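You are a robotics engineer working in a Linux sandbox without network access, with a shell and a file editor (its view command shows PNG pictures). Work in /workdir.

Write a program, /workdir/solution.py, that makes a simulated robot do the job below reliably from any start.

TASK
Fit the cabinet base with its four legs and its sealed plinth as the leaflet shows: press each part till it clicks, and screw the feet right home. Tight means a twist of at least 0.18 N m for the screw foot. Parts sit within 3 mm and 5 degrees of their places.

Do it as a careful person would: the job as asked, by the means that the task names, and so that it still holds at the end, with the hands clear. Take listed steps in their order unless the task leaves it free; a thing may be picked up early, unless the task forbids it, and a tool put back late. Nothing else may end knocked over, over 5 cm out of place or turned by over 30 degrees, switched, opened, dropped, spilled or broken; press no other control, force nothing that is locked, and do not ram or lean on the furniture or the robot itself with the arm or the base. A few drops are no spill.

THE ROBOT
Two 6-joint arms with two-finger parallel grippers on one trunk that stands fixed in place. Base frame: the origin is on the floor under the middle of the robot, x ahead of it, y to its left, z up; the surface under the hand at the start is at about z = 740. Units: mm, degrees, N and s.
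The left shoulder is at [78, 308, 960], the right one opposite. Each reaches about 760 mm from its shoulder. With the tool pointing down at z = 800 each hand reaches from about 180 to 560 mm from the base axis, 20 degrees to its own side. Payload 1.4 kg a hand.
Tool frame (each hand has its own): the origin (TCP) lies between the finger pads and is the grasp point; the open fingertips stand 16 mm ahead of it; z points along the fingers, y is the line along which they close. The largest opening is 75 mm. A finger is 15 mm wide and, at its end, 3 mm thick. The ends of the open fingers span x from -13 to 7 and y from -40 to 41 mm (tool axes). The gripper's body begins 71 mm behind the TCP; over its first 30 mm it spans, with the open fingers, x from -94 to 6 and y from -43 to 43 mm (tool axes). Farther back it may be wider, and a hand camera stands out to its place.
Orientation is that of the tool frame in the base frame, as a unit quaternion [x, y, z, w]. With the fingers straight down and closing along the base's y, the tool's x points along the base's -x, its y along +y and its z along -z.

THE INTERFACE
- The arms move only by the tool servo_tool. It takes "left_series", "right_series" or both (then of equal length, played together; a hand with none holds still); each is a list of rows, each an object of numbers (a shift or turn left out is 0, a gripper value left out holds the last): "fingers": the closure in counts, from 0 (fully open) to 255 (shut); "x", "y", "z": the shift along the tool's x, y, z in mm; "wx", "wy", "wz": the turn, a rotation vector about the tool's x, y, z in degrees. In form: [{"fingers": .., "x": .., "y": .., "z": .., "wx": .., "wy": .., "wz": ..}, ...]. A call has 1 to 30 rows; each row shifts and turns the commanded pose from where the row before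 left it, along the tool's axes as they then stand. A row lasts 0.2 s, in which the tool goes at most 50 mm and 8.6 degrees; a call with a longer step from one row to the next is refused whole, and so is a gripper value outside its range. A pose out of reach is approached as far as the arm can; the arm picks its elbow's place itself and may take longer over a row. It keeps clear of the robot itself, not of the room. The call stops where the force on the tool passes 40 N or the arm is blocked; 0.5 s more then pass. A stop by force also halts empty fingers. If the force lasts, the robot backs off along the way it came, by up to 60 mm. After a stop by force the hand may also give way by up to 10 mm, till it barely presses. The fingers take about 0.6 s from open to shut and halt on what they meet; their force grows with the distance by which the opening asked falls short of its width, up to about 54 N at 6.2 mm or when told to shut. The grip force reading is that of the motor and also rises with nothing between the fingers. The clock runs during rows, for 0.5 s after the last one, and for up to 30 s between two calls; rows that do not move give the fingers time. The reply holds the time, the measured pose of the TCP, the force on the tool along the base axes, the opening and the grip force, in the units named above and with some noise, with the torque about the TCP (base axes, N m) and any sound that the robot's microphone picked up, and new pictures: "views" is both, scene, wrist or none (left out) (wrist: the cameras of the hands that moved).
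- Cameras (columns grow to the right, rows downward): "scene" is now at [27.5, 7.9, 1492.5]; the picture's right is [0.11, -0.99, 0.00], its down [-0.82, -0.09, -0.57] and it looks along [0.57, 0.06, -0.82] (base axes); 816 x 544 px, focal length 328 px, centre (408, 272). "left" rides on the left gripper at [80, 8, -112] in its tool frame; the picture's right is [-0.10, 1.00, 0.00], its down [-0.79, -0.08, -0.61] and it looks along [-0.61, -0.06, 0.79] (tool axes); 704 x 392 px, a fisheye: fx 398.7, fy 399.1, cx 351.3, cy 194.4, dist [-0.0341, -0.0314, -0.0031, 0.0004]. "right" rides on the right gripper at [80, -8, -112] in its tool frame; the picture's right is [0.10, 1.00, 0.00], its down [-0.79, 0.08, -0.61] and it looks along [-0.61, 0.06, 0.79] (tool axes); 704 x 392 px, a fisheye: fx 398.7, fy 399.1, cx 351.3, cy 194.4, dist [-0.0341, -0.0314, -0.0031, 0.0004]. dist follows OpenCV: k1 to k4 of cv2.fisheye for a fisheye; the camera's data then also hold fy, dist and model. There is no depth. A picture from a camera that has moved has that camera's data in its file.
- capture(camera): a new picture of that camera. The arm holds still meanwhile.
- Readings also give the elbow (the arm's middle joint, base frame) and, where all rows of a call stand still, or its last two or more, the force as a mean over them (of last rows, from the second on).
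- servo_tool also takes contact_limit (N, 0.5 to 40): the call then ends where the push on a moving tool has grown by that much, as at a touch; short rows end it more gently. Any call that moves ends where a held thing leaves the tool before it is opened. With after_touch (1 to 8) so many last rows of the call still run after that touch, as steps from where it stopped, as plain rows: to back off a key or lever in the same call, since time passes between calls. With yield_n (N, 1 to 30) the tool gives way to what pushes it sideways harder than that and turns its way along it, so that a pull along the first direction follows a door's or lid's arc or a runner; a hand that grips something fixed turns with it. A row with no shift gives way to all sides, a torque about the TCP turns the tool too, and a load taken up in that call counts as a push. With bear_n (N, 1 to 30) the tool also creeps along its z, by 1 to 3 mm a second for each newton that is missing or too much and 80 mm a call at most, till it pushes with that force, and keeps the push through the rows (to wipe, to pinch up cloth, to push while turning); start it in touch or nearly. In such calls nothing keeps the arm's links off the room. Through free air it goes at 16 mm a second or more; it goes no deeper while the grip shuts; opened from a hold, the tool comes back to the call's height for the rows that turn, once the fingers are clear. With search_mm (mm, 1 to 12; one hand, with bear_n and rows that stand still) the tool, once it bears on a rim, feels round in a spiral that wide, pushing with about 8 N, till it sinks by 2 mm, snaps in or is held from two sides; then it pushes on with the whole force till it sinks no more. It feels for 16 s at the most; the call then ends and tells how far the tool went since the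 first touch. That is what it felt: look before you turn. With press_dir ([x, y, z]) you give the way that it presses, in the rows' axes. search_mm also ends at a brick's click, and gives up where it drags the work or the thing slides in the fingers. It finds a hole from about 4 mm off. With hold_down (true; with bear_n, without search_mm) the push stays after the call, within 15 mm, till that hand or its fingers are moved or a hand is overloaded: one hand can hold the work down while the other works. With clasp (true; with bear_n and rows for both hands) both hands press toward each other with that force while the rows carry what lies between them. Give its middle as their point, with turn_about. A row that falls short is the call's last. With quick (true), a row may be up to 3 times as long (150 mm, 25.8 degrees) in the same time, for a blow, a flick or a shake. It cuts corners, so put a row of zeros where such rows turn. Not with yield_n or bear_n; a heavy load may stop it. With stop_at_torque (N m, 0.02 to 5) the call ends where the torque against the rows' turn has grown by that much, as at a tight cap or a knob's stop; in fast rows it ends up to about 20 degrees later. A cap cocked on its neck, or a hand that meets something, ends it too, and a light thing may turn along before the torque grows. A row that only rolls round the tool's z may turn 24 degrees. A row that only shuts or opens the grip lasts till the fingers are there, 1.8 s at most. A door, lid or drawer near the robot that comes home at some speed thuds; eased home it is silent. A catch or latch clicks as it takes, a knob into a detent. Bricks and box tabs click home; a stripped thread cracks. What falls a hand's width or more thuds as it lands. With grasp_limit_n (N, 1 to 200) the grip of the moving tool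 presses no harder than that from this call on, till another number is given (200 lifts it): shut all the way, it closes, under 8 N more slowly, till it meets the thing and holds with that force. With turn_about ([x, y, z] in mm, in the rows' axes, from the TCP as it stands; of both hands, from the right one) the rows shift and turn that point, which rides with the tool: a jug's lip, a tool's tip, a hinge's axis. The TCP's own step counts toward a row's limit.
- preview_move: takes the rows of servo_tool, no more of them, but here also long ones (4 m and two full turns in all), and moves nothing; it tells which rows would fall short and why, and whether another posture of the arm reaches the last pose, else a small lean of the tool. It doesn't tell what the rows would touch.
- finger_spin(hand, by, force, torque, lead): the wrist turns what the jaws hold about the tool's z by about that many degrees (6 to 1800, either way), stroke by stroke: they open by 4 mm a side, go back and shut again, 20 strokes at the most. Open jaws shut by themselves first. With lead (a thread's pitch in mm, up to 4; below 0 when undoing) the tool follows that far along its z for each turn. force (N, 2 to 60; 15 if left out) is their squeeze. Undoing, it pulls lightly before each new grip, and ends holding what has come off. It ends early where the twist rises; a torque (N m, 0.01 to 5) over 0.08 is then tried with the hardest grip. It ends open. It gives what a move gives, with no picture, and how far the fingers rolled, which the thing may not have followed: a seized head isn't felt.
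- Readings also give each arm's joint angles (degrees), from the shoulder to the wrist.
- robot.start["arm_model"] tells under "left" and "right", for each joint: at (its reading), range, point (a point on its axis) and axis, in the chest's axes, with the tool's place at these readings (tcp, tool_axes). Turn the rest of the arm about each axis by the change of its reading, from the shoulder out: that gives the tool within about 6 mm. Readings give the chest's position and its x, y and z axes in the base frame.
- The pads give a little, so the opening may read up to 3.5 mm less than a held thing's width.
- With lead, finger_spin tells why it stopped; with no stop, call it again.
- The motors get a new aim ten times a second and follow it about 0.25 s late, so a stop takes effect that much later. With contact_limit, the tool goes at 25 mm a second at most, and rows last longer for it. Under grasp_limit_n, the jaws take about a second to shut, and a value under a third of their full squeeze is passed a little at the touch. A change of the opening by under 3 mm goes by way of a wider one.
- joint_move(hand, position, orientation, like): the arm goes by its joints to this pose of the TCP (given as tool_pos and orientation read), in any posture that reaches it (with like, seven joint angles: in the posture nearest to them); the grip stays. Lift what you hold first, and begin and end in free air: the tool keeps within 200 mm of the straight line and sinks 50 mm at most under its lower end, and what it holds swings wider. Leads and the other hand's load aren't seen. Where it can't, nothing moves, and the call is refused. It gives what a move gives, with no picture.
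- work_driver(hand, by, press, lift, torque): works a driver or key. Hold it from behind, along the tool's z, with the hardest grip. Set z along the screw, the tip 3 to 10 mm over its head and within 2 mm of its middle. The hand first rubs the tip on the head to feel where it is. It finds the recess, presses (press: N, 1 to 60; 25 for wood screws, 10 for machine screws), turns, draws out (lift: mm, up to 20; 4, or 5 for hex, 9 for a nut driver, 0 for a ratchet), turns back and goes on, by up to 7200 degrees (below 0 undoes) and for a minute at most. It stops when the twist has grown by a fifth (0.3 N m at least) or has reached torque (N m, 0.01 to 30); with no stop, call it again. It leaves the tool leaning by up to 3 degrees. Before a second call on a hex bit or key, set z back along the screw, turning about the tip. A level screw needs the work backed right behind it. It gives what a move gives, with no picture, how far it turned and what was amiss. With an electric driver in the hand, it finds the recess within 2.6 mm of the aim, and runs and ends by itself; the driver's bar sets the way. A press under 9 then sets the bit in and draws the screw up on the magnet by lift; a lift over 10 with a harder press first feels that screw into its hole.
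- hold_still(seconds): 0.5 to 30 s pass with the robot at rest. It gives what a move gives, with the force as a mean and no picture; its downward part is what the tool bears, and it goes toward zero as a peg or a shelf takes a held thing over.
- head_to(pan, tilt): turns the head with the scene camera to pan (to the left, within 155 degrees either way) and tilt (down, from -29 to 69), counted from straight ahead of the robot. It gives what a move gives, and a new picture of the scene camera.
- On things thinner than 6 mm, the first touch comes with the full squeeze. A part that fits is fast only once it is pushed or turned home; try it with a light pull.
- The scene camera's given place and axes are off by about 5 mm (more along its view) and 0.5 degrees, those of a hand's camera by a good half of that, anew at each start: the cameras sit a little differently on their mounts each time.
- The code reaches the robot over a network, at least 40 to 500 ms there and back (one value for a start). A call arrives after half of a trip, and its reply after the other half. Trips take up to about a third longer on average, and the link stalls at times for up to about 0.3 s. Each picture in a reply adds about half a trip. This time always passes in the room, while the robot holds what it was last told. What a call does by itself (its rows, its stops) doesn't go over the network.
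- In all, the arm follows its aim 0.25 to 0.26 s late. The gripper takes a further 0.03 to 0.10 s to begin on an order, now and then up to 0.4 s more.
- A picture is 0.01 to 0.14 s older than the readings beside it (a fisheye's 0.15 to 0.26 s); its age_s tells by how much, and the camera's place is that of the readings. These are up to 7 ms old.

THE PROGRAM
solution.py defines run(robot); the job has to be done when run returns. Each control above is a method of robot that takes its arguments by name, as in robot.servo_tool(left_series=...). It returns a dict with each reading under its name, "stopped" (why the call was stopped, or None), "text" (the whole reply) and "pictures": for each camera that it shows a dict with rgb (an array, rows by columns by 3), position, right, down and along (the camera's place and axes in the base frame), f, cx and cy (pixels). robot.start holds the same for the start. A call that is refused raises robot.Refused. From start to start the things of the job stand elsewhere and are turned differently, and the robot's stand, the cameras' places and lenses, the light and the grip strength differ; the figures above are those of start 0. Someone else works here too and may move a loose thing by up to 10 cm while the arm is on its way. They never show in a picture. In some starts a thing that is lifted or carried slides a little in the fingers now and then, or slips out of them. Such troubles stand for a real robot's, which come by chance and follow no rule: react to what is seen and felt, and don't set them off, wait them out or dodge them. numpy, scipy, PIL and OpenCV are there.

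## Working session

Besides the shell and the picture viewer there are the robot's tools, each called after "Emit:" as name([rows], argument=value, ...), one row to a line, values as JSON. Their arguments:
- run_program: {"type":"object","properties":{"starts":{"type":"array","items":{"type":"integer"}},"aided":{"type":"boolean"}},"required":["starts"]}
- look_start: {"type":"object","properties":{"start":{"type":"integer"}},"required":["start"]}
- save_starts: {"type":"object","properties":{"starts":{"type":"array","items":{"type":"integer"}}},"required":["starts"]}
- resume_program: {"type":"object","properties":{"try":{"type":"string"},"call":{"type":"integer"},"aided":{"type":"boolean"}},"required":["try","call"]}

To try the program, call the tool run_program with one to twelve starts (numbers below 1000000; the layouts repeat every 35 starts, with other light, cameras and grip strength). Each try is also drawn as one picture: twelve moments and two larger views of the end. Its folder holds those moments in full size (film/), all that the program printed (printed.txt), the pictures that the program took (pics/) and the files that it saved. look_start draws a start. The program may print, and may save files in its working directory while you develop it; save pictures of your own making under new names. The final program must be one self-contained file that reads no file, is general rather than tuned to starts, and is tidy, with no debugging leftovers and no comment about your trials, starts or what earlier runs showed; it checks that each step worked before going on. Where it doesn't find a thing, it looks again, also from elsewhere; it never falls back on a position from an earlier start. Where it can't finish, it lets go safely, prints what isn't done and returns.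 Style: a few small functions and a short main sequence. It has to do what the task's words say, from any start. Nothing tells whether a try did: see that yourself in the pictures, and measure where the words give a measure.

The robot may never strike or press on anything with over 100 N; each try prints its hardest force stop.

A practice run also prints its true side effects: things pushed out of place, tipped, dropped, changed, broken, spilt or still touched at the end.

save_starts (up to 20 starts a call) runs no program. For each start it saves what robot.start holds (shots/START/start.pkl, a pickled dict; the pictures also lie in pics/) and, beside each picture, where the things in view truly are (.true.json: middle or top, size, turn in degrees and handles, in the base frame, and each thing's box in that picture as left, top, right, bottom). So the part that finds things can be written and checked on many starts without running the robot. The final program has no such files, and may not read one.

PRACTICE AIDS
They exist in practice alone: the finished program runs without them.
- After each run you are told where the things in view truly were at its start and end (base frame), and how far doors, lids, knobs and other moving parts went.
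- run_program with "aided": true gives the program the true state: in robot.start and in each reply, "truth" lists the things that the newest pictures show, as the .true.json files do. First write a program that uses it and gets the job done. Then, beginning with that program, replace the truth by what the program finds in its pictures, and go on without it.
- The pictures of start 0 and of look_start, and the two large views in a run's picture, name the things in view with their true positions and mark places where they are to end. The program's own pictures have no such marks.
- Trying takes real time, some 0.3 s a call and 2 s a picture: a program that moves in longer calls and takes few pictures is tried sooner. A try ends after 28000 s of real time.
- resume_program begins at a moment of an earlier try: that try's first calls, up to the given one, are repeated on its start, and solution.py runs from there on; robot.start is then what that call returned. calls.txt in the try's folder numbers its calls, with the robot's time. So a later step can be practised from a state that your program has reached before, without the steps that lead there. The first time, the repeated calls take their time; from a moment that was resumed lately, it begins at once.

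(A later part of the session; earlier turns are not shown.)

Emit:
run_program(starts=[29,25,28,21,31,23,27,30,34,19,3,1], aided=true)

```text
start 29: the program ran to its end; ended at 1547 s after 670 calls; force stops 0; side effects: pl foot1 on the floor; pl tube3 on the floor; pl clip1 on the floor; pl rest was pushed out of place; picture: runs/027_start29/film.png
truly, at the start (base frame, mm): cabinet base panel middle [436.0, 5.0, 749.0], turned -93.0 degrees; plinth clip middle [512.0, 234.0, 773.0], turned 80.0 degrees; plinth clip middle [519.0, -239.0, 773.0], turned -66.0 degrees; plinth board middle [503.0, -519.0, 786.0], turned -13.0 degrees; leg socket middle [519.0, 386.0, 757.0], turned -24.0 degrees; leg tube middle [325.0, 230.0, 786.0], turned -90.0 degrees; screw foot middle [485.0, 315.0, 762.0], turned -90.0 degrees; leg socket middle [289.0, -313.0, 771.0], turned -89.0 degrees; leg tube middle [287.0, -228.0, 786.0], turned -89.0 degrees; screw foot middle [634.0, -128.0, 759.0], turned 160.0 degrees; leg socket middle [633.0, 209.0, 757.0], turned 13.0 degrees; leg tube middle [405.0, 230.0, 786.0], turned -90.0 degrees; screw foot middle [623.0, 307.0, 760.0], turned -154.0 degrees; leg socket middle [369.0, -311.0, 771.0], turned -89.0 degrees; leg tube middle [367.0, -226.0, 786.0], turned -89.0 degrees; screw foot middle [772.0, -226.0, 759.0], turned -69.0 degrees
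truly, at the end (base frame, mm): cabinet base panel middle [540.0, -252.0, 749.0], turned -132.0 degrees; plinth clip middle [657.0, -204.0, 794.0], turned -134.0 degrees; plinth clip middle [414.0, -805.0, 18.0], turned -160.0 degrees; plinth board middle [472.0, -637.0, 754.0], turned -1.0 degrees; leg socket middle [651.0, -197.0, 765.0], turned -105.0 degrees; leg tube middle [544.0, -99.0, 803.0], turned -147.0 degrees; screw foot middle [485.0, 315.0, 762.0], turned -90.0 degrees; leg socket middle [389.0, -269.0, 765.0], turned -86.0 degrees; leg tube middle [389.0, -269.0, 803.0], turned -101.0 degrees; screw foot middle [405.0, -815.0, 25.0], turned 20.0 degrees; leg socket middle [544.0, -99.0, 765.0], turned -89.0 degrees; leg tube middle [651.0, -197.0, 803.0], turned -132.0 degrees; screw foot middle [651.0, -197.0, 840.0], turned 134.0 degrees; leg socket middle [496.0, -367.0, 765.0], turned -41.0 degrees; leg tube middle [385.0, -764.0, 21.0], turned -163.0 degrees; screw foot middle [289.0, -602.0, 758.0], turned 107.0 degrees

start 25: the program ran to its end; ended at 2313 s after 1022 calls; force stops 0; side effects: none; picture: runs/027_start25/film.png
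truly, at the start (base frame, mm): cabinet base panel middle [517.0, -25.0, 749.0], turned -1.0 degrees; plinth clip middle [567.0, 294.0, 773.0], turned 157.0 degrees; plinth clip middle [559.0, -242.0, 773.0], turned -124.0 degrees; plinth board middle [475.0, -410.0, 792.0], turned -175.0 degrees; leg socket middle [441.0, 146.0, 758.0], turned 16.0 degrees; leg tube middle [398.0, 234.0, 786.0], turned -91.0 degrees; screw foot middle [424.0, 501.0, 759.0], turned 104.0 degrees; leg socket middle [412.0, -229.0, 771.0], turned 112.0 degrees; leg tube middle [558.0, -534.0, 779.0], turned 80.0 degrees; screw foot middle [565.0, -319.0, 762.0], turned -90.0 degrees; leg socket middle [495.0, 390.0, 758.0], turned -109.0 degrees; leg tube middle [592.0, 483.0, 779.0], turned 65.0 degrees; screw foot middle [540.0, 184.0, 760.0], turned 5.0 degrees; leg socket middle [485.0, -318.0, 771.0], turned -90.0 degrees; leg tube middle [485.0, -233.0, 786.0], turned -90.0 degrees; screw foot middle [645.0, -320.0, 762.0], turned -90.0 degrees
truly, at the end (base frame, mm): cabinet base panel middle [446.0, -22.0, 749.0], turned 1.0 degrees; plinth clip middle [330.0, 30.0, 794.0], turned 3.0 degrees; plinth clip middle [560.0, 33.0, 794.0], turned 3.0 degrees; plinth board middle [443.0, 66.0, 804.0], turned 1.0 degrees; leg socket middle [331.0, 22.0, 765.0], turned 4.0 degrees; leg tube middle [331.0, 22.0, 803.0], turned -120.0 degrees; screw foot middle [331.0, 22.0, 840.0], turned 35.0 degrees; leg socket middle [332.0, -123.0, 765.0], turned 128.0 degrees; leg tube middle [562.0, -121.0, 803.0], turned 111.0 degrees; screw foot middle [562.0, -121.0, 840.0], turned -86.0 degrees; leg socket middle [561.0, 24.0, 765.0], turned -77.0 degrees; leg tube middle [561.0,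 24.0, 803.0], turned 20.0 degrees; screw foot middle [332.0, -123.0, 840.0], turned -25.0 degrees; leg socket middle [562.0, -121.0, 765.0], turned -75.0 degrees; leg tube middle [332.0, -123.0, 803.0], turned -75.0 degrees; screw foot middle [561.0, 24.0, 840.0], turned -26.0 degrees

start 28: the program ran to its end; ended at 1836 s after 945 calls; force stops 1, the hardest at 40 N; side effects: none; picture: runs/027_start28/film.png
truly, at the start (base frame, mm): cabinet base panel middle [463.0, -6.0, 749.0], turned -180.0 degrees; plinth clip middle [534.0, 227.0, 773.0], turned 57.0 degrees; plinth clip middle [496.0, -204.0, 773.0], turned -103.0 degrees; plinth board middle [472.0, -405.0, 792.0], turned 175.0 degrees; leg socket middle [312.0, 380.0, 758.0], turned -16.0 degrees; leg tube middle [385.0, 146.0, 769.0], turned -170.0 degrees; screw foot middle [470.0, 309.0, 762.0], turned -92.0 degrees; leg socket middle [434.0, -500.0, 757.0], turned 79.0 degrees; leg tube middle [293.0, -198.0, 786.0], turned -91.0 degrees; screw foot middle [683.0, -331.0, 759.0], turned -171.0 degrees; leg socket middle [573.0, 372.0, 758.0], turned 145.0 degrees; leg tube middle [462.0, 521.0, 779.0], turned 159.0 degrees; screw foot middle [679.0, 267.0, 759.0], turned -95.0 degrees; leg socket middle [372.0, -283.0, 771.0], turned -91.0 degrees; leg tube middle [373.0, -198.0, 786.0], turned -91.0 degrees; screw foot middle [532.0, -285.0, 762.0], turned -91.0 degrees
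truly, at the end (base frame, mm): cabinet base panel middle [461.0, -3.0, 749.0], turned 179.0 degrees; plinth clip middle [344.0, -54.0, 794.0], turned 175.0 degrees; plinth clip middle [574.0, -59.0, 794.0], turned 175.0 degrees; plinth board middle [456.0, -91.0, 804.0], turned 179.0 degrees; leg socket middle [348.0, 99.0, 765.0], turned 177.0 degrees; leg tube middle [575.0, -50.0, 803.0], turned -99.0 degrees; screw foot middle [348.0, 99.0, 840.0], turned -132.0 degrees; leg socket middle [575.0, -50.0, 765.0], turned 123.0 degrees; leg tube middle [345.0, -46.0, 803.0], turned -77.0 degrees; screw foot middle [575.0, -50.0, 840.0], turned -162.0 degrees; leg socket middle [578.0, 95.0, 765.0], turned -150.0 degrees; leg tube middle [578.0, 95.0, 803.0], turned 116.0 degrees; screw foot middle [578.0, 95.0, 840.0], turned -117.0 degrees; leg socket middle [345.0, -46.0, 765.0], turned -47.0 degrees; leg tube middle [348.0, 99.0, 803.0], turned -47.0 degrees; screw foot middle [345.0, -46.0, 840.0], turned -110.0 degrees

start 21: the program ran to its end; ended at 1794 s after 891 calls; force stops 0; side effects: none; picture: runs/027_start21/film.png
truly, at the start (base frame, mm): cabinet base panel middle [397.0, -66.0, 749.0], turned -91.0 degrees; plinth clip middle [428.0, 177.0, 773.0], turned 79.0 degrees; plinth clip middle [499.0, -286.0, 773.0], turned 121.0 degrees; plinth board middle [416.0, -550.0, 786.0], turned 2.0 degrees; leg socket middle [456.0, 367.0, 758.0], turned -121.0 degrees; leg tube middle [241.0, 176.0, 786.0], turned -91.0 degrees; screw foot middle [587.0, 231.0, 759.0], turned 70.0 degrees; leg socket middle [251.0, -460.0, 757.0], turned -46.0 degrees; leg tube middle [275.0, -280.0, 786.0], turned -90.0 degrees;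 screw foot middle [435.0, -365.0, 762.0], turned -90.0 degrees; leg socket middle [285.0, 348.0, 757.0], turned -176.0 degrees; leg tube middle [321.0, 174.0, 786.0], turned -91.0 degrees; screw foot middle [593.0, 32.0, 759.0], turned -25.0 degrees; leg socket middle [355.0, -365.0, 771.0], turned -90.0 degrees; leg tube middle [355.0, -280.0, 786.0], turned -90.0 degrees; screw foot middle [603.0, -93.0, 759.0], turned -52.0 degrees
truly, at the end (base frame, mm): cabinet base panel middle [398.0, -66.0, 749.0], turned -91.0 degrees; plinth clip middle [454.0, 48.0, 794.0], turned -91.0 degrees; plinth clip middle [450.0, -182.0, 794.0], turned -92.0 degrees; plinth board middle [487.0, -69.0, 804.0], turned -91.0 degrees; leg socket middle [445.0, 48.0, 765.0], turned -152.0 degrees; leg tube middle [300.0, 51.0, 803.0], turned -92.0 degrees; screw foot middle [300.0, 51.0, 840.0], turned 33.0 degrees; leg socket middle [441.0, -182.0, 765.0], turned -32.0 degrees; leg tube middle [296.0, -179.0, 803.0], turned -61.0 degrees; screw foot middle [296.0, -179.0, 840.0], turned -42.0 degrees; leg socket middle [300.0, 51.0, 765.0], turned 108.0 degrees; leg tube middle [445.0, 48.0, 803.0], turned -92.0 degrees; screw foot middle [445.0, 48.0, 840.0], turned -12.0 degrees; leg socket middle [296.0, -179.0, 765.0], turned -47.0 degrees; leg tube middle [441.0, -182.0, 803.0], turned -77.0 degrees; screw foot middle [441.0, -182.0, 840.0], turned -43.0 degrees

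start 31: the program ran to its end; ended at 2050 s after 1006 calls; force stops 0; side effects: none; picture: runs/027_start31/film.png
truly, at the start (base frame, mm): cabinet base panel middle [420.0, -10.0, 749.0], turned -89.0 degrees; plinth clip middle [462.0, 242.0, 773.0], turned -71.0 degrees; plinth clip middle [586.0, -233.0, 773.0], turned 144.0 degrees; plinth board middle [431.0, -492.0, 786.0], turned -4.0 degrees; leg socket middle [596.0, 220.0, 757.0], turned -3.0 degrees; leg tube middle [236.0, 119.0, 779.0], turned 85.0 degrees; screw foot middle [545.0, 316.0, 760.0], turned 8.0 degrees; leg socket middle [262.0, -420.0, 757.0], turned 177.0 degrees; leg tube middle [334.0, -248.0, 786.0], turned -86.0 degrees; screw foot middle [499.0, -323.0, 762.0], turned -86.0 degrees; leg socket middle [467.0, 438.0, 758.0], turned 151.0 degrees; leg tube middle [325.0, 238.0, 786.0], turned -91.0 degrees; screw foot middle [309.0, 480.0, 759.0], turned -16.0 degrees; leg socket middle [420.0, -328.0, 771.0], turned -86.0 degrees; leg tube middle [414.0, -243.0, 786.0], turned -86.0 degrees; screw foot middle [597.0, -381.0, 758.0], turned 34.0 degrees
truly, at the end (base frame, mm): cabinet base panel middle [420.0, -11.0, 749.0], turned -89.0 degrees; plinth clip middle [471.0, 105.0, 794.0], turned -86.0 degrees; plinth clip middle [475.0, -125.0, 794.0], turned -85.0 degrees; plinth board middle [507.0, -7.0, 804.0], turned -89.0 degrees; leg socket middle [462.0, 105.0, 765.0], turned -32.0 degrees; leg tube middle [318.0, 102.0, 803.0], turned 87.0 degrees; screw foot middle [462.0, 105.0, 840.0], turned -18.0 degrees; leg socket middle [322.0, -128.0, 765.0], turned 147.0 degrees; leg tube middle [322.0, -128.0, 803.0], turned -55.0 degrees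; screw foot middle [322.0, -128.0, 840.0], turned -115.0 degrees; leg socket middle [318.0, 102.0, 765.0], turned 91.0 degrees; leg tube middle [462.0, 105.0, 803.0], turned -44.0 degrees; screw foot middle [318.0, 102.0, 840.0], turned -100.0 degrees; leg socket middle [467.0, -125.0, 765.0], turned -11.0 degrees; leg tube middle [467.0, -125.0, 803.0], turned -70.0 degrees; screw foot middle [467.0, -125.0, 840.0], turned -145.0 degrees

start 23: the program ran to its end; ended at 2071 s after 1067 calls; force stops 0; side effects: none; picture: runs/027_start23/film.png
truly, at the start (base frame, mm): cabinet base panel middle [422.0, -43.0, 749.0], turned 90.0 degrees; plinth clip middle [512.0, 184.0, 773.0], turned 80.0 degrees; plinth clip middle [568.0, -281.0, 773.0], turned 114.0 degrees; plinth board middle [444.0, -446.0, 792.0], turned -177.0 degrees; leg socket middle [398.0, 173.0, 771.0], turned 102.0 degrees; leg tube middle [325.0, 180.0, 786.0], turned -90.0 degrees; screw foot middle [468.0, 459.0, 759.0], turned 123.0 degrees; leg socket middle [473.0, -547.0, 757.0], turned -77.0 degrees; leg tube middle [368.0, -279.0, 786.0], turned -89.0 degrees; screw foot middle [374.0, -575.0, 759.0], turned 126.0 degrees; leg socket middle [573.0, 333.0, 758.0], turned 73.0 degrees; leg tube middle [651.0, -18.0, 779.0], turned -113.0 degrees; screw foot middle [623.0, 242.0, 760.0], turned 140.0 degrees; leg socket middle [449.0, -363.0, 771.0], turned -89.0 degrees; leg tube middle [448.0, -278.0, 786.0], turned -89.0 degrees; screw foot middle [609.0, -361.0, 762.0], turned -89.0 degrees
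truly, at the end (base frame, mm): cabinet base panel middle [424.0, -43.0, 749.0], turned 89.0 degrees; plinth clip middle [367.0, -155.0, 794.0], turned 84.0 degrees; plinth board middle [336.0, -37.0, 804.0], turned 89.0 degrees; leg tube middle [381.0, 73.0, 803.0], turned -106.0 degrees; screw foot middle [381.0, 73.0, 840.0], turned 70.0 degrees; leg socket middle [521.0, -160.0, 765.0], turned -48.0 degrees; leg tube middle [376.0, -157.0, 803.0], turned -60.0 degrees; screw foot middle [376.0, -157.0, 840.0], turned -162.0 degrees; leg socket middle [526.0, 70.0, 765.0], turned 68.0 degrees; leg tube middle [526.0, 70.0, 803.0], turned -99.0 degrees; screw foot middle [526.0, 70.0, 840.0], turned 115.0 degrees; leg tube middle [521.0, -160.0, 803.0], turned -75.0 degrees; screw foot middle [521.0, -160.0, 840.0], turned -65.0 degrees; plinth seal middle [331.0, -46.0, 853.0], turned -91.0 degrees; slotted rest middle [444.0, -451.0, 752.0], turned -177.0 degrees

start 27: the program ran to its end; ended at 1760 s after 887 calls; force stops 0; side effects: none; picture: runs/027_start27/film.png
truly, at the start (base frame, mm): cabinet base panel middle [455.0, -50.0, 749.0], turned -90.0 degrees; plinth clip middle [314.0, 268.0, 773.0], turned 58.0 degrees; plinth clip middle [538.0, -285.0, 773.0], turned -102.0 degrees; plinth board middle [488.0, -493.0, 792.0], turned -172.0 degrees; leg socket middle [627.0, 175.0, 760.0], turned -34.0 degrees; leg tube middle [325.0, 180.0, 786.0], turned -90.0 degrees; screw foot middle [485.0, 265.0, 762.0], turned -90.0 degrees; leg socket middle [285.0, -207.0, 758.0], turned -61.0 degrees; leg tube middle [335.0, -280.0, 786.0], turned -90.0 degrees; screw foot middle [635.0, -22.0, 759.0], turned -2.0 degrees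; leg socket middle [423.0, 123.0, 768.0], turned 74.0 degrees; leg tube middle [643.0, 250.0, 779.0], turned -172.0 degrees; screw foot middle [543.0, 493.0, 759.0], turned 178.0 degrees; leg socket middle [613.0, -209.0, 758.0], turned 15.0 degrees; leg tube middle [699.0, -273.0, 779.0], turned -78.0 degrees; screw foot middle [575.0, -366.0, 762.0], turned -90.0 degrees
truly, at the end (base frame, mm): cabinet base panel middle [442.0, -53.0, 749.0], turned -93.0 degrees; plinth clip middle [501.0, 59.0, 794.0], turned -95.0 degrees; plinth clip middle [490.0, -171.0, 794.0], turned -95.0 degrees; plinth board middle [530.0, -59.0, 804.0], turned -93.0 degrees; leg socket middle [482.0, -170.0, 765.0], turned -67.0 degrees; leg tube middle [347.0, 67.0, 803.0], turned -93.0 degrees; screw foot middle [347.0, 67.0, 840.0], turned -126.0 degrees; leg socket middle [337.0, -163.0, 765.0], turned -108.0 degrees; leg tube middle [337.0, -163.0, 803.0], turned -62.0 degrees; screw foot middle [482.0, -170.0, 840.0], turned -22.0 degrees; leg socket middle [492.0, 60.0, 765.0], turned 68.0 degrees; leg tube middle [492.0, 60.0, 803.0], turned 171.0 degrees; screw foot middle [492.0, 60.0, 840.0], turned 129.0 degrees; leg socket middle [347.0, 67.0, 765.0], turned 57.0 degrees; leg tube middle [482.0, -170.0, 803.0], turned -66.0 degrees; screw foot middle [337.0, -163.0, 840.0], turned -51.0 degrees

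start 30: the program ran to its end; ended at 2068 s after 1006 calls; force stops 0; side effects: none; picture: runs/027_start30/film.png
truly, at the start (base frame, mm): cabinet base panel middle [432.0, -265.0, 749.0], turned -89.0 degrees; plinth clip middle [503.0, -27.0, 773.0], turned -156.0 degrees; plinth clip middle [540.0, -491.0, 773.0], turned -155.0 degrees; plinth board middle [445.0, -660.0, 792.0], turned 180.0 degrees; leg socket middle [266.0, -227.0, 758.0], turned -83.0 degrees; leg tube middle [539.0, 169.0, 779.0], turned -130.0 degrees; screw foot middle [488.0, 56.0, 762.0], turned -88.0 degrees; leg socket middle [417.0, -442.0, 769.0], turned 141.0 degrees; leg tube middle [306.0, -497.0, 786.0], turned -89.0 degrees; screw foot middle [467.0, -579.0, 762.0], turned -89.0 degrees; leg socket middle [594.0, 231.0, 758.0], turned -4.0 degrees; leg tube middle [309.0, 144.0, 779.0], turned 54.0 degrees; screw foot middle [403.0, 115.0, 760.0], turned 173.0 degrees; leg socket middle [387.0, -580.0, 771.0], turned -89.0 degrees; leg tube middle [554.0, -735.0, 779.0], turned -89.0 degrees; screw foot middle [653.0, -547.0, 759.0], turned -120.0 degrees
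truly, at the end (base frame, mm): cabinet base panel middle [427.0, -267.0, 749.0], turned -89.0 degrees; plinth clip middle [480.0, -151.0, 794.0], turned -89.0 degrees; plinth clip middle [483.0, -381.0, 794.0], turned -89.0 degrees; plinth board middle [516.0, -266.0, 804.0], turned -89.0 degrees; leg socket middle [329.0, -383.0, 765.0], turned -171.0 degrees; leg tube middle [325.0, -153.0, 803.0], turned -174.0 degrees; screw foot middle [325.0, -153.0, 840.0], turned -70.0 degrees; leg socket middle [325.0, -153.0, 765.0], turned -173.0 degrees; leg tube middle [329.0, -383.0, 803.0], turned -59.0 degrees; screw foot middle [329.0, -383.0, 840.0], turned 175.0 degrees; leg socket middle [470.0, -151.0, 765.0], turned -28.0 degrees; leg tube middle [474.0, -381.0, 803.0], turned -20.0 degrees; screw foot middle [474.0, -381.0, 840.0], turned 87.0 degrees; leg socket middle [474.0, -381.0, 765.0], turned -103.0 degrees; leg tube middle [470.0, -151.0, 803.0], turned -59.0 degrees; screw foot middle [470.0, -151.0, 840.0], turned -70.0 degrees

start 34: the program ran to its end; ended at 1929 s after 955 calls; force stops 3, the hardest at 40 N; side effects: none; picture: runs/027_start34/film.png
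truly, at the start (base frame, mm): cabinet base panel middle [385.0, -101.0, 749.0], turned -91.0 degrees; plinth clip middle [440.0, 139.0, 773.0], turned 81.0 degrees; plinth clip middle [454.0, -337.0, 773.0], turned -103.0 degrees; plinth board middle [364.0, -552.0, 792.0], turned 178.0 degrees; leg socket middle [299.0, 343.0, 768.0], turned 73.0 degrees; leg tube middle [253.0, 130.0, 786.0], turned -89.0 degrees; screw foot middle [411.0, 219.0, 762.0], turned -89.0 degrees; leg socket middle [231.0, -269.0, 768.0], turned 138.0 degrees; leg tube middle [598.0, -145.0, 779.0], turned 34.0 degrees; screw foot middle [410.0, -416.0, 762.0], turned -91.0 degrees; leg socket middle [445.0, 395.0, 758.0], turned -135.0 degrees; leg tube middle [600.0, 178.0, 758.0], turned 118.0 degrees; screw foot middle [635.0, 127.0, 759.0], turned -171.0 degrees; leg socket middle [330.0, -415.0, 771.0], turned -91.0 degrees; leg tube middle [331.0, -330.0, 786.0], turned -91.0 degrees; screw foot middle [581.0, -386.0, 759.0], turned 86.0 degrees
truly, at the end (base frame, mm): cabinet base panel middle [385.0, -101.0, 749.0], turned -91.0 degrees; plinth clip middle [439.0, 12.0, 794.0], turned -95.0 degrees; plinth clip middle [436.0, -217.0, 794.0], turned -95.0 degrees; plinth board middle [472.0, -106.0, 804.0], turned -91.0 degrees; leg socket middle [286.0, 15.0, 765.0], turned 13.0 degrees; leg tube middle [286.0, 15.0, 803.0], turned -105.0 degrees; screw foot middle [286.0, 15.0, 840.0], turned -117.0 degrees; leg socket middle [283.0, -215.0, 765.0], turned 107.0 degrees; leg tube middle [431.0, 13.0, 803.0], turned 78.0 degrees; screw foot middle [283.0, -215.0, 840.0], turned -51.0 degrees; leg socket middle [431.0, 13.0, 765.0], turned 164.0 degrees; leg tube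 middle [428.0, -216.0, 803.0], turned 9.0 degrees; screw foot middle [431.0, 13.0, 840.0], turned 168.0 degrees; leg socket middle [428.0, -216.0, 765.0], turned -47.0 degrees; leg tube middle [283.0, -215.0, 803.0], turned -61.0 degrees; screw foot middle [428.0, -217.0, 840.0], turned 93.0 degrees

start 19: the program ran to its end; ended at 2204 s after 1086 calls; force stops 0; side effects: none; picture: runs/027_start19/film.png
truly, at the start (base frame, mm): cabinet base panel middle [389.0, 13.0, 749.0], turned -93.0 degrees; plinth clip middle [415.0, 310.0, 773.0], turned 121.0 degrees; plinth clip middle [472.0, -232.0, 773.0], turned 28.0 degrees; plinth board middle [453.0, -456.0, 792.0], turned 160.0 degrees; leg socket middle [251.0, 435.0, 758.0], turned -93.0 degrees; leg tube middle [549.0, 491.0, 779.0], turned -114.0 degrees; screw foot middle [614.0, 330.0, 759.0], turned 129.0 degrees; leg socket middle [315.0, -212.0, 771.0], turned -111.0 degrees; leg tube middle [241.0, -221.0, 786.0], turned -89.0 degrees; screw foot middle [403.0, -303.0, 762.0], turned -89.0 degrees; leg socket middle [370.0, 488.0, 757.0], turned -43.0 degrees; leg tube middle [355.0, 230.0, 786.0], turned -90.0 degrees; screw foot middle [599.0, 235.0, 759.0], turned 63.0 degrees; leg socket middle [323.0, -304.0, 771.0], turned -89.0 degrees; leg tube middle [583.0, -211.0, 779.0], turned 170.0 degrees; screw foot middle [644.0, -287.0, 759.0], turned 29.0 degrees
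truly, at the end (base frame, mm): cabinet base panel middle [389.0, 13.0, 749.0], turned -93.0 degrees; plinth clip middle [448.0, 125.0, 794.0], turned -94.0 degrees; plinth clip middle [437.0, -105.0, 794.0], turned -94.0 degrees; plinth board middle [477.0, 7.0, 804.0], turned -93.0 degrees; leg socket middle [295.0, 133.0, 765.0], turned 159.0 degrees; leg tube middle [440.0, 126.0, 803.0], turned -149.0 degrees; screw foot middle [440.0, 126.0, 840.0], turned 129.0 degrees; leg socket middle [284.0, -97.0, 765.0], turned -84.0 degrees; leg tube middle [284.0, -97.0, 803.0], turned -92.0 degrees; screw foot middle [284.0, -97.0, 840.0], turned -37.0 degrees; leg socket middle [440.0, 126.0, 765.0], turned -8.0 degrees; leg tube middle [295.0, 133.0, 803.0], turned -108.0 degrees; screw foot middle [429.0, -104.0, 840.0], turned 77.0 degrees; leg socket middle [429.0, -104.0, 765.0], turned -62.0 degrees; leg tube middle [429.0, -104.0, 803.0], turned -178.0 degrees; screw foot middle [295.0, 133.0, 840.0], turned 84.0 degrees

start 3: the program ran to its end; ended at 2161 s after 972 calls; force stops 0; side effects: none; picture: runs/027_start3/film.png
truly, at the start (base frame, mm): cabinet base panel middle [329.0, -52.0, 749.0], turned -88.0 degrees; plinth clip middle [455.0, 171.0, 773.0], turned 33.0 degrees; plinth clip middle [412.0, -284.0, 773.0], turned -100.0 degrees; plinth board middle [392.0, -455.0, 792.0], turned -178.0 degrees; leg socket middle [267.0, 418.0, 757.0], turned -122.0 degrees; leg tube middle [214.0, 176.0, 786.0], turned -92.0 degrees; screw foot middle [377.0, 257.0, 762.0], turned -92.0 degrees; leg socket middle [291.0, -235.0, 769.0], turned -175.0 degrees; leg tube middle [225.0, -567.0, 779.0], turned -123.0 degrees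; screw foot middle [372.0, -366.0, 762.0], turned -88.0 degrees; leg socket middle [353.0, 318.0, 764.0], turned -63.0 degrees; leg tube middle [294.0, 174.0, 786.0], turned -92.0 degrees; screw foot middle [648.0, 257.0, 759.0], turned -2.0 degrees; leg socket middle [508.0, -271.0, 760.0], turned -55.0 degrees; leg tube middle [534.0, -157.0, 779.0], turned 121.0 degrees; screw foot middle [388.0, -562.0, 759.0], turned -69.0 degrees
truly, at the end (base frame, mm): cabinet base panel middle [328.0, -53.0, 749.0], turned -88.0 degrees; plinth clip middle [377.0, 65.0, 794.0], turned -85.0 degrees; plinth clip middle [385.0, -165.0, 794.0], turned -85.0 degrees; plinth board middle [479.0, -70.0, 768.0], turned -88.0 degrees; leg socket middle [223.0, 58.0, 765.0], turned 165.0 degrees; leg tube middle [223.0, 58.0, 803.0], turned -103.0 degrees; screw foot middle [223.0, 58.0, 840.0], turned -137.0 degrees; leg socket middle [377.0, -166.0, 765.0], turned -173.0 degrees; leg tube middle [233.0, -172.0, 803.0], turned -1.0 degrees; screw foot middle [378.0, -166.0, 840.0], turned -78.0 degrees; leg socket middle [233.0, -172.0, 765.0], turned -13.0 degrees; leg tube middle [368.0, 64.0, 803.0], turned -105.0 degrees; screw foot middle [368.0, 64.0, 840.0], turned -32.0 degrees; leg socket middle [368.0, 64.0, 765.0], turned -5.0 degrees; leg tube middle [378.0, -166.0, 803.0], turned 153.0 degrees; screw foot middle [233.0, -172.0, 840.0], turned 28.0 degrees

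start 1: the program ran to its end; ended at 2187 s after 944 calls; force stops 0; side effects: none; picture: runs/027_start1/film.png
truly, at the start (base frame, mm): cabinet base panel middle [328.0, -54.0, 749.0], turned -90.0 degrees; plinth clip middle [501.0, 219.0, 773.0], turned 78.0 degrees; plinth clip middle [372.0, -359.0, 773.0], turned -56.0 degrees; plinth board middle [363.0, -456.0, 792.0], turned -178.0 degrees; leg socket middle [373.0, 367.0, 765.0], turned -156.0 degrees; leg tube middle [314.0, 221.0, 786.0], turned -92.0 degrees; screw foot middle [477.0, 301.0, 762.0], turned -92.0 degrees; leg socket middle [197.0, -369.0, 771.0], turned -90.0 degrees; leg tube middle [197.0, -284.0, 786.0], turned -90.0 degrees; screw foot middle [388.0, -581.0, 759.0], turned 68.0 degrees; leg socket middle [505.0, 429.0, 757.0], turned 140.0 degrees; leg tube middle [394.0, 218.0, 786.0], turned -92.0 degrees; screw foot middle [609.0, 302.0, 760.0], turned 2.0 degrees; leg socket middle [413.0, -239.0, 770.0], turned 171.0 degrees; leg tube middle [574.0, -230.0, 779.0], turned 49.0 degrees; screw foot middle [626.0, -347.0, 759.0], turned -168.0 degrees
truly, at the end (base frame, mm): cabinet base panel middle [328.0, -54.0, 749.0], turned -90.0 degrees; plinth clip middle [382.0, 61.0, 794.0], turned -93.0 degrees; plinth clip middle [381.0, -169.0, 794.0], turned -93.0 degrees; plinth board middle [415.0, -56.0, 804.0], turned -90.0 degrees; leg socket middle [229.0, 62.0, 765.0], turned 143.0 degrees; leg tube middle [229.0, 62.0, 803.0], turned -136.0 degrees; screw foot middle [229.0, 62.0, 840.0], turned -139.0 degrees; leg socket middle [227.0, -168.0, 765.0], turned -46.0 degrees; leg tube middle [227.0, -168.0, 803.0], turned -46.0 degrees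; screw foot middle [372.0, -169.0, 840.0], turned 102.0 degrees; leg socket middle [374.0, 61.0, 765.0], turned 154.0 degrees; leg tube middle [374.0, 61.0, 803.0], turned -107.0 degrees; screw foot middle [227.0, -168.0, 840.0], turned -72.0 degrees; leg socket middle [372.0, -169.0, 765.0], turned 169.0 degrees; leg tube middle [372.0, -169.0, 803.0], turned 78.0 degrees; screw foot middle [374.0, 61.0, 840.0], turned -132.0 degrees
```

```bash
cd /workdir; for k in 29 25 28 21 31 23 27 30 34 19 3 1; do echo "=== $k"; grep -A1 "Setback\|Not done\|fitted" runs/027_start$k/log.txt | grep -v '^--' | cut -c1-200; done
```

```text
=== 29
[197] Setback: the leg socket is not where it was
[197] 7 ['run', 'work', 'fit_next', 'put_in', 'regrip', 'pick_up', 'take_hold']
[407] Setback: the screw foot is not where it was
[407] 6 ['run', 'work', 'fit_next', 'put_in', 'regrip', 'fetch']
[428] Setback: the screw foot is not where it was
[428] 6 ['run', 'work', 'fit_next', 'put_in', 'regrip', 'fetch']
[447] Setback: the screw foot is not where it was
[447] 6 ['run', 'work', 'fit_next', 'put_in', 'regrip', 'fetch']
[466] Setback: the screw foot is not where it was
[466] 6 ['run', 'work', 'fit_next', 'put_in', 'regrip', 'fetch']
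[491] Setback: the screw foot is not where it was
[491] 8 ['run', 'work', 'fit_next', 'put_in', 'regrip', 'fetch', 'pick_up', 'look_again']
[621] Setback: the screw foot is not where it was
[621] 6 ['run', 'work', 'fit_next', 'put_in', 'pick_up', 'look_again']
[658] Setback: out of the right arm's reach
[658] 7 ['run', 'work', 'fit_next', 'put_in', 'enter', 'thread_takes', 'move']
[670] Not done: screw foot, plinth board, sealing strip
[670] real 2335.1003592014313 cpu 286.82406766699995 pics 146
=== 25
[1022] The legs and the plinth are fitted.
[1022] real 3497.298449277878 cpu 173.35394304599998 pics 205
=== 28
[900] Setback: the left arm was stopped in row 8 (left hand): the force on the tool passed its limit at 40 N (the readings are from after the stop); the commanded pose is now the measured one
[900] 8 ['run', 'work', 'fit_next', 'put_in', 'pick_up', 'take_hold', 'move', 'follow']
[945] The legs and the plinth are fitted.
[945] real 3024.4597804546356 cpu 213.083319032 pics 188
=== 21
[512] Setback: the screw foot is not where it was
[512] 6 ['run', 'work', 'fit_next', 'put_in', 'pick_up', 'look_again']
[891] The legs and the plinth are fitted.
[891] real 2909.272888660431 cpu 165.030944421 pics 207
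=== 31
[758] Setback: out of the right arm's reach
[758] 6 ['run', 'work', 'fit_next', 'put_in', 'hover', 'reach']
[844] Setback: the panel is not where it was
[844] 7 ['run', 'work', 'fit_next', 'put_in', 'hover', 'look_at_work', 'panel_in']
[878] Setback: no sealing strip is to be seen
[878] 5 ['run', 'work', 'fit_next', 'put_in', 'choose']
[903] Setback: no sealing strip is to be seen
[903] 5 ['run', 'work', 'fit_next', 'put_in', 'choose']
[929] Setback: no sealing strip is to be seen
[929] 5 ['run', 'work', 'fit_next', 'put_in', 'choose']
[954] Setback: no sealing strip is to be seen
[954] 5 ['run', 'work', 'fit_next', 'put_in', 'choose']
[979] Setback: no sealing strip is to be seen
[979] 5 ['run', 'work', 'fit_next', 'put_in', 'choose']
[1004] Setback: no sealing strip is to be seen
[1004] 5 ['run', 'work', 'fit_next', 'put_in', 'choose']
[1006] Not done: sealing strip
[1006] real 3108.3157637119293 cpu 205.57696340799998 pics 225
=== 23
[145] Setback: the leg socket is not where it was
[145] 6 ['run', 'work', 'fit_next', 'put_in', 'pick_up', 'look_again']
[913] Setback: a sealing strip is not quite home
[913] 5 ['run', 'work', 'fit_next', 'put_in', 'finish']
[937] Setback: a sealing strip is not quite home
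[937] 5 ['run', 'work', 'fit_next', 'put_right', 'finish']
[961] Setback: a sealing strip is not quite home
[961] 5 ['run', 'work', 'fit_next', 'put_right', 'finish']
[986] Setback: a sealing strip is not quite home
[986] 5 ['run', 'work', 'fit_next', 'put_right', 'finish']
[1011] Setback: a sealing strip is not quite home
[1011] 5 ['run', 'work', 'fit_next', 'put_right', 'finish']
[1038] Setback: a sealing strip is not quite home
[1038] 5 ['run', 'work', 'fit_next', 'put_right', 'finish']
[1063] Setback: a sealing strip is not quite home
[1063] 5 ['run', 'work', 'fit_next', 'put_right', 'finish']
[1067] Not done: sealing strip
[1067] real 3232.422863960266 cpu 202.519072959 pics 209
=== 27
[887] The legs and the plinth are fitted.
[887] real 2860.8081431388855 cpu 165.982094437 pics 185
=== 30
[357] Setback: the panel is not where it was
[357] 7 ['run', 'work', 'fit_next', 'put_in', 'hover', 'look_at_work', 'panel_in']
[937] Setback: a sealing strip is not quite home
[937] 5 ['run', 'work', 'fit_next', 'put_in', 'finish']
[959] Setback: a sealing strip is not quite home
[959] 5 ['run', 'work', 'fit_next', 'put_right', 'finish']
[981] Setback: a sealing strip is not quite home
[981] 5 ['run', 'work', 'fit_next', 'put_right', 'finish']
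[1006] The legs and the plinth are fitted.
[1006] real 3287.846809387207 cpu 175.730741798 pics 213
=== 34
[353] Setback: a plinth clip is not quite home
[353] 5 ['run', 'work', 'fit_next', 'put_in', 'finish']
[809] Setback: the sealing strip is not where it was
[809] 6 ['run', 'work', 'fit_next', 'put_in', 'pick_up', 'take_hold']
[831] Setback: the left arm was stopped in row 7 (left hand): the force on the tool passed its limit at 40 N (the readings are from after the stop); the commanded pose is now the measured one
[831] 8 ['run', 'work', 'fit_next', 'put_in', 'pick_up', 'take_hold', 'move', 'follow']
[852] Setback: the sealing strip is not where it was
[852] 6 ['run', 'work', 'fit_next', 'put_in', 'pick_up', 'look_again']
[873] Setback: the sealing strip is not where it was
[873] 6 ['run', 'work', 'fit_next', 'put_in', 'pick_up', 'look_again']
[895] Setback: the left arm was stopped in row 7 (left hand): the force on the tool passed its limit at 40 N (the readings are from after the stop); the commanded pose is now the measured one
[895] 8 ['run', 'work', 'fit_next', 'put_in', 'pick_up', 'take_hold', 'move', 'follow']
[916] Setback: the sealing strip is not where it was
[916] 6 ['run', 'work', 'fit_next', 'put_in', 'pick_up', 'look_again']
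[944] Setback: the sealing strip sits badly in the fingers
[944] 5 ['run', 'work', 'fit_next', 'put_in', 'hover']
[955] Not done: sealing strip
[955] real 3024.19592833519 cpu 212.954519904 pics 198
=== 19
[185] Setback: the leg socket is not where it was
[185] 7 ['run', 'work', 'fit_next', 'put_in', 'regrip', 'pick_up', 'take_hold']
[744] Setback: the screw foot does not go in
[744] 5 ['run', 'work', 'fit_next', 'put_in', 'enter']
[760] Setback: the screw foot is not where it was
[760] 6 ['run', 'work', 'fit_next', 'put_in', 'pick_up', 'look_again']
[1086] The legs and the plinth are fitted.
[1086] real 3432.396964788437 cpu 234.804271687 pics 214
=== 3
[869] Setback: a plinth board is not quite home
[869] 5 ['run', 'work', 'fit_next', 'put_in', 'finish']
[900] Setback: a plinth board is not quite home
[900] 5 ['run', 'work', 'fit_next', 'put_right', 'finish']
[915] Setback: the right arm was stopped in row 8 (right hand): the held thing left the tool; the commanded pose is now the measured one
[915] 6 ['run', 'work', 'fit_next', 'put_right', 'move', 'follow']
[928] Setback: the panel is not where it was
[928] 7 ['run', 'work', 'fit_next', 'put_right', 'looks_home', 'look_at_work', 'panel_in']
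[938] Setback: the panel is not where it was
[938] 7 ['run', 'work', 'fit_next', 'put_right', 'looks_home', 'look_at_work', 'panel_in']
[948] Setback: the panel is not where it was
[948] 7 ['run', 'work', 'fit_next', 'put_right', 'looks_home', 'look_at_work', 'panel_in']
[958] Setback: the panel is not where it was
[958] 7 ['run', 'work', 'fit_next', 'put_right', 'looks_home', 'look_at_work', 'panel_in']
[968] Setback: the panel is not where it was
[968] 7 ['run', 'work', 'fit_next', 'put_right', 'looks_home', 'look_at_work', 'panel_in']
[972] Not done: plinth board, sealing strip
[972] real 3209.5164802074432 cpu 217.40615326699998 pics 204
=== 1
[652] Setback: the panel is not where it was
[652] 6 ['run', 'work', 'fit_next', 'screw_home', 'look_at_work', 'panel_in']
[748] Setback: the panel is not where it was
[748] 6 ['run', 'work', 'fit_next', 'screw_home', 'look_at_work', 'panel_in']
[858] Setback: a plinth board is not quite home
[858] 5 ['run', 'work', 'fit_next', 'put_in', 'finish']
[944] The legs and the plinth are fitted.
[944] real 3241.05371594429 cpu 187.84864306400002 pics 201
```

```bash
cd /workdir; for k in 25 28 21 31 23 27 30 34 19 3 1; do echo "=== $k: $(grep "plan \|>>" runs/027_start$k/log.txt | sed -E "s/^\[([0-9]+)\] plan ([a-z]+) ([a-z]+).*/\n\1:\3/; s/.*>> \[(.*)\].*/\1/" | sed -E "s/'sound[^']*(snap|click|pop|thud|crack)[^']*'/\1/" | cut -c1-30 | tr '\n' ' ' | sed 's/  */ /g' | cut -c1-900)"; done
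```

```text
=== 25:  105:socket 'heard: snap' 130:socket 'heard: snap' 160:socket 'heard: snap' 184:socket 'heard: snap' 209:tube 'heard: snap' 234:tube 'heard: snap' 257:tube 'heard: snap' 286:tube 'heard: snap' 310:clip 'stopped in row 3 (right hand) 'stopped in row 6 (right hand) 'stopped in row 7 (right hand) 360:clip 388:foot 'stopped in row 2 (left hand): 560:foot 713:foot 808:foot 927:board 997:strip 'heard: snap' 
=== 28:  101:socket 'heard: snap' 124:socket 'heard: snap' 149:socket 'heard: snap' 175:socket 'heard: snap' 199:tube 'heard: snap' 222:tube 'heard: snap' 248:tube 'heard: snap' 273:tube 'heard: snap' 294:clip 'stopped in row 3 (right hand) 'stopped in row 6 (right hand) 'stopped in row 7 (right hand) 336:clip 370:foot 'stopped in row 2 (left hand): 510:foot 643:foot 736:foot 845:board 897:strip 'stopped in row 8 (left hand): 919:strip 'heard: snap' 
=== 21:  98:socket 'heard: snap' 116:socket 'heard: snap' 139:socket 'heard: snap' 161:socket 'heard: snap' 182:tube 'heard: snap' 205:tube 'heard: snap' 229:tube 'heard: snap' 254:tube 'heard: snap' 275:clip 300:clip 328:foot 421:foot 508:foot 529:foot 'stopped in row 2 (left hand): 629:foot 734:board 778:strip 'stopped in row 3 (left hand): 'stopped in row 6 (left hand): 'stopped in row 6 (left hand): 
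=== 31:  96:socket 'heard: snap' 118:socket 'heard: snap' 140:socket 'heard: snap' 161:socket 'heard: snap' 182:tube 'heard: snap' 202:tube 'heard: snap' 225:tube 'heard: snap' 250:tube 'heard: snap' 290:clip 319:clip 353:foot 448:foot 548:foot 637:foot 'stopped in row 30 (left hand) 752:board 780:board 834:strip 
=== 23:  100:socket 'heard: snap' 120:socket 'heard: snap' 142:socket 184:socket 'heard: snap' 208:socket 'heard: snap' 230:tube 'heard: snap' 252:tube 'heard: snap' 273:tube 'heard: snap' 296:tube 'heard: snap' 321:clip 348:clip 374:foot 'stopped in row 2 (right hand) 480:foot 588:foot 680:foot 804:board 841:strip 
=== 27:  99:socket 'heard: snap' 120:socket 'heard: snap' 146:socket 'heard: snap' 185:socket 'heard: snap' 211:tube 'heard: snap' 232:tube 'heard: snap' 258:tube 'heard: snap' 282:tube 'heard: snap' 310:clip 336:clip 362:foot 472:foot 581:foot 666:foot 773:board 856:strip 'heard: snap' 
=== 30:  103:socket 'heard: snap' 123:socket 'heard: snap' 157:socket 'heard: snap' 186:socket 'heard: snap' 206:tube 'heard: snap' 230:tube 'heard: snap' 250:tube 'heard: snap' 323:tube 'heard: snap' 346:clip 370:clip 394:clip 417:foot 506:foot 594:foot 688:foot 790:board 846:strip 
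=== 34:  100:socket 'heard: snap' 122:socket 'heard: snap' 142:socket 'heard: snap' 167:socket 'heard: snap' 203:tube 'heard: snap' 226:tube 'heard: snap' 255:tube 'heard: snap' 280:tube 'heard: snap' 305:clip 329:clip 369:foot 470:foot 568:foot 659:foot 764:board 801:strip 'stopped in row 1 (left hand): 828:strip 'stopped in row 7 (left hand): 850:strip 871:strip 892:strip 'stopped in row 7 (left hand): 914:strip 935:strip 
=== 19:  97:socket 'heard: snap' 118:socket 'heard: snap' 143:socket 'heard: snap' 215:socket 'heard: snap' 252:tube 'heard: snap' 274:tube 'heard: snap' 297:tube 'heard: snap' 318:tube 'heard: snap' 348:clip 377:clip 409:foot 493:foot 608:foot 758:foot 775:foot 'stopped in row 4 (left hand): 886:foot 996:board 1057:strip 'heard: snap' 
=== 3:  118:socket 'heard: snap' 163:socket 'heard: snap' 186:socket 'heard: snap' 244:socket 'heard: snap' 272:tube 'heard: snap' 293:tube 'heard: snap' 317:tube 'heard: snap' 342:tube 'heard: snap' 366:clip 394:clip 421:foot 513:foot 597:foot 709:foot 812:board 'stopped in row 8 (right hand) 
=== 1:  131:socket 'heard: snap' 157:socket 'heard: snap' 180:socket 'heard: snap' 206:socket 'heard: snap' 248:tube 'heard: snap' 272:tube 'heard: snap' 293:tube 'heard: snap' 318:tube 'heard: snap' 343:clip 367:clip 393:foot 523:foot 616:foot 718:foot 834:board 906:strip 'heard: snap' 
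```

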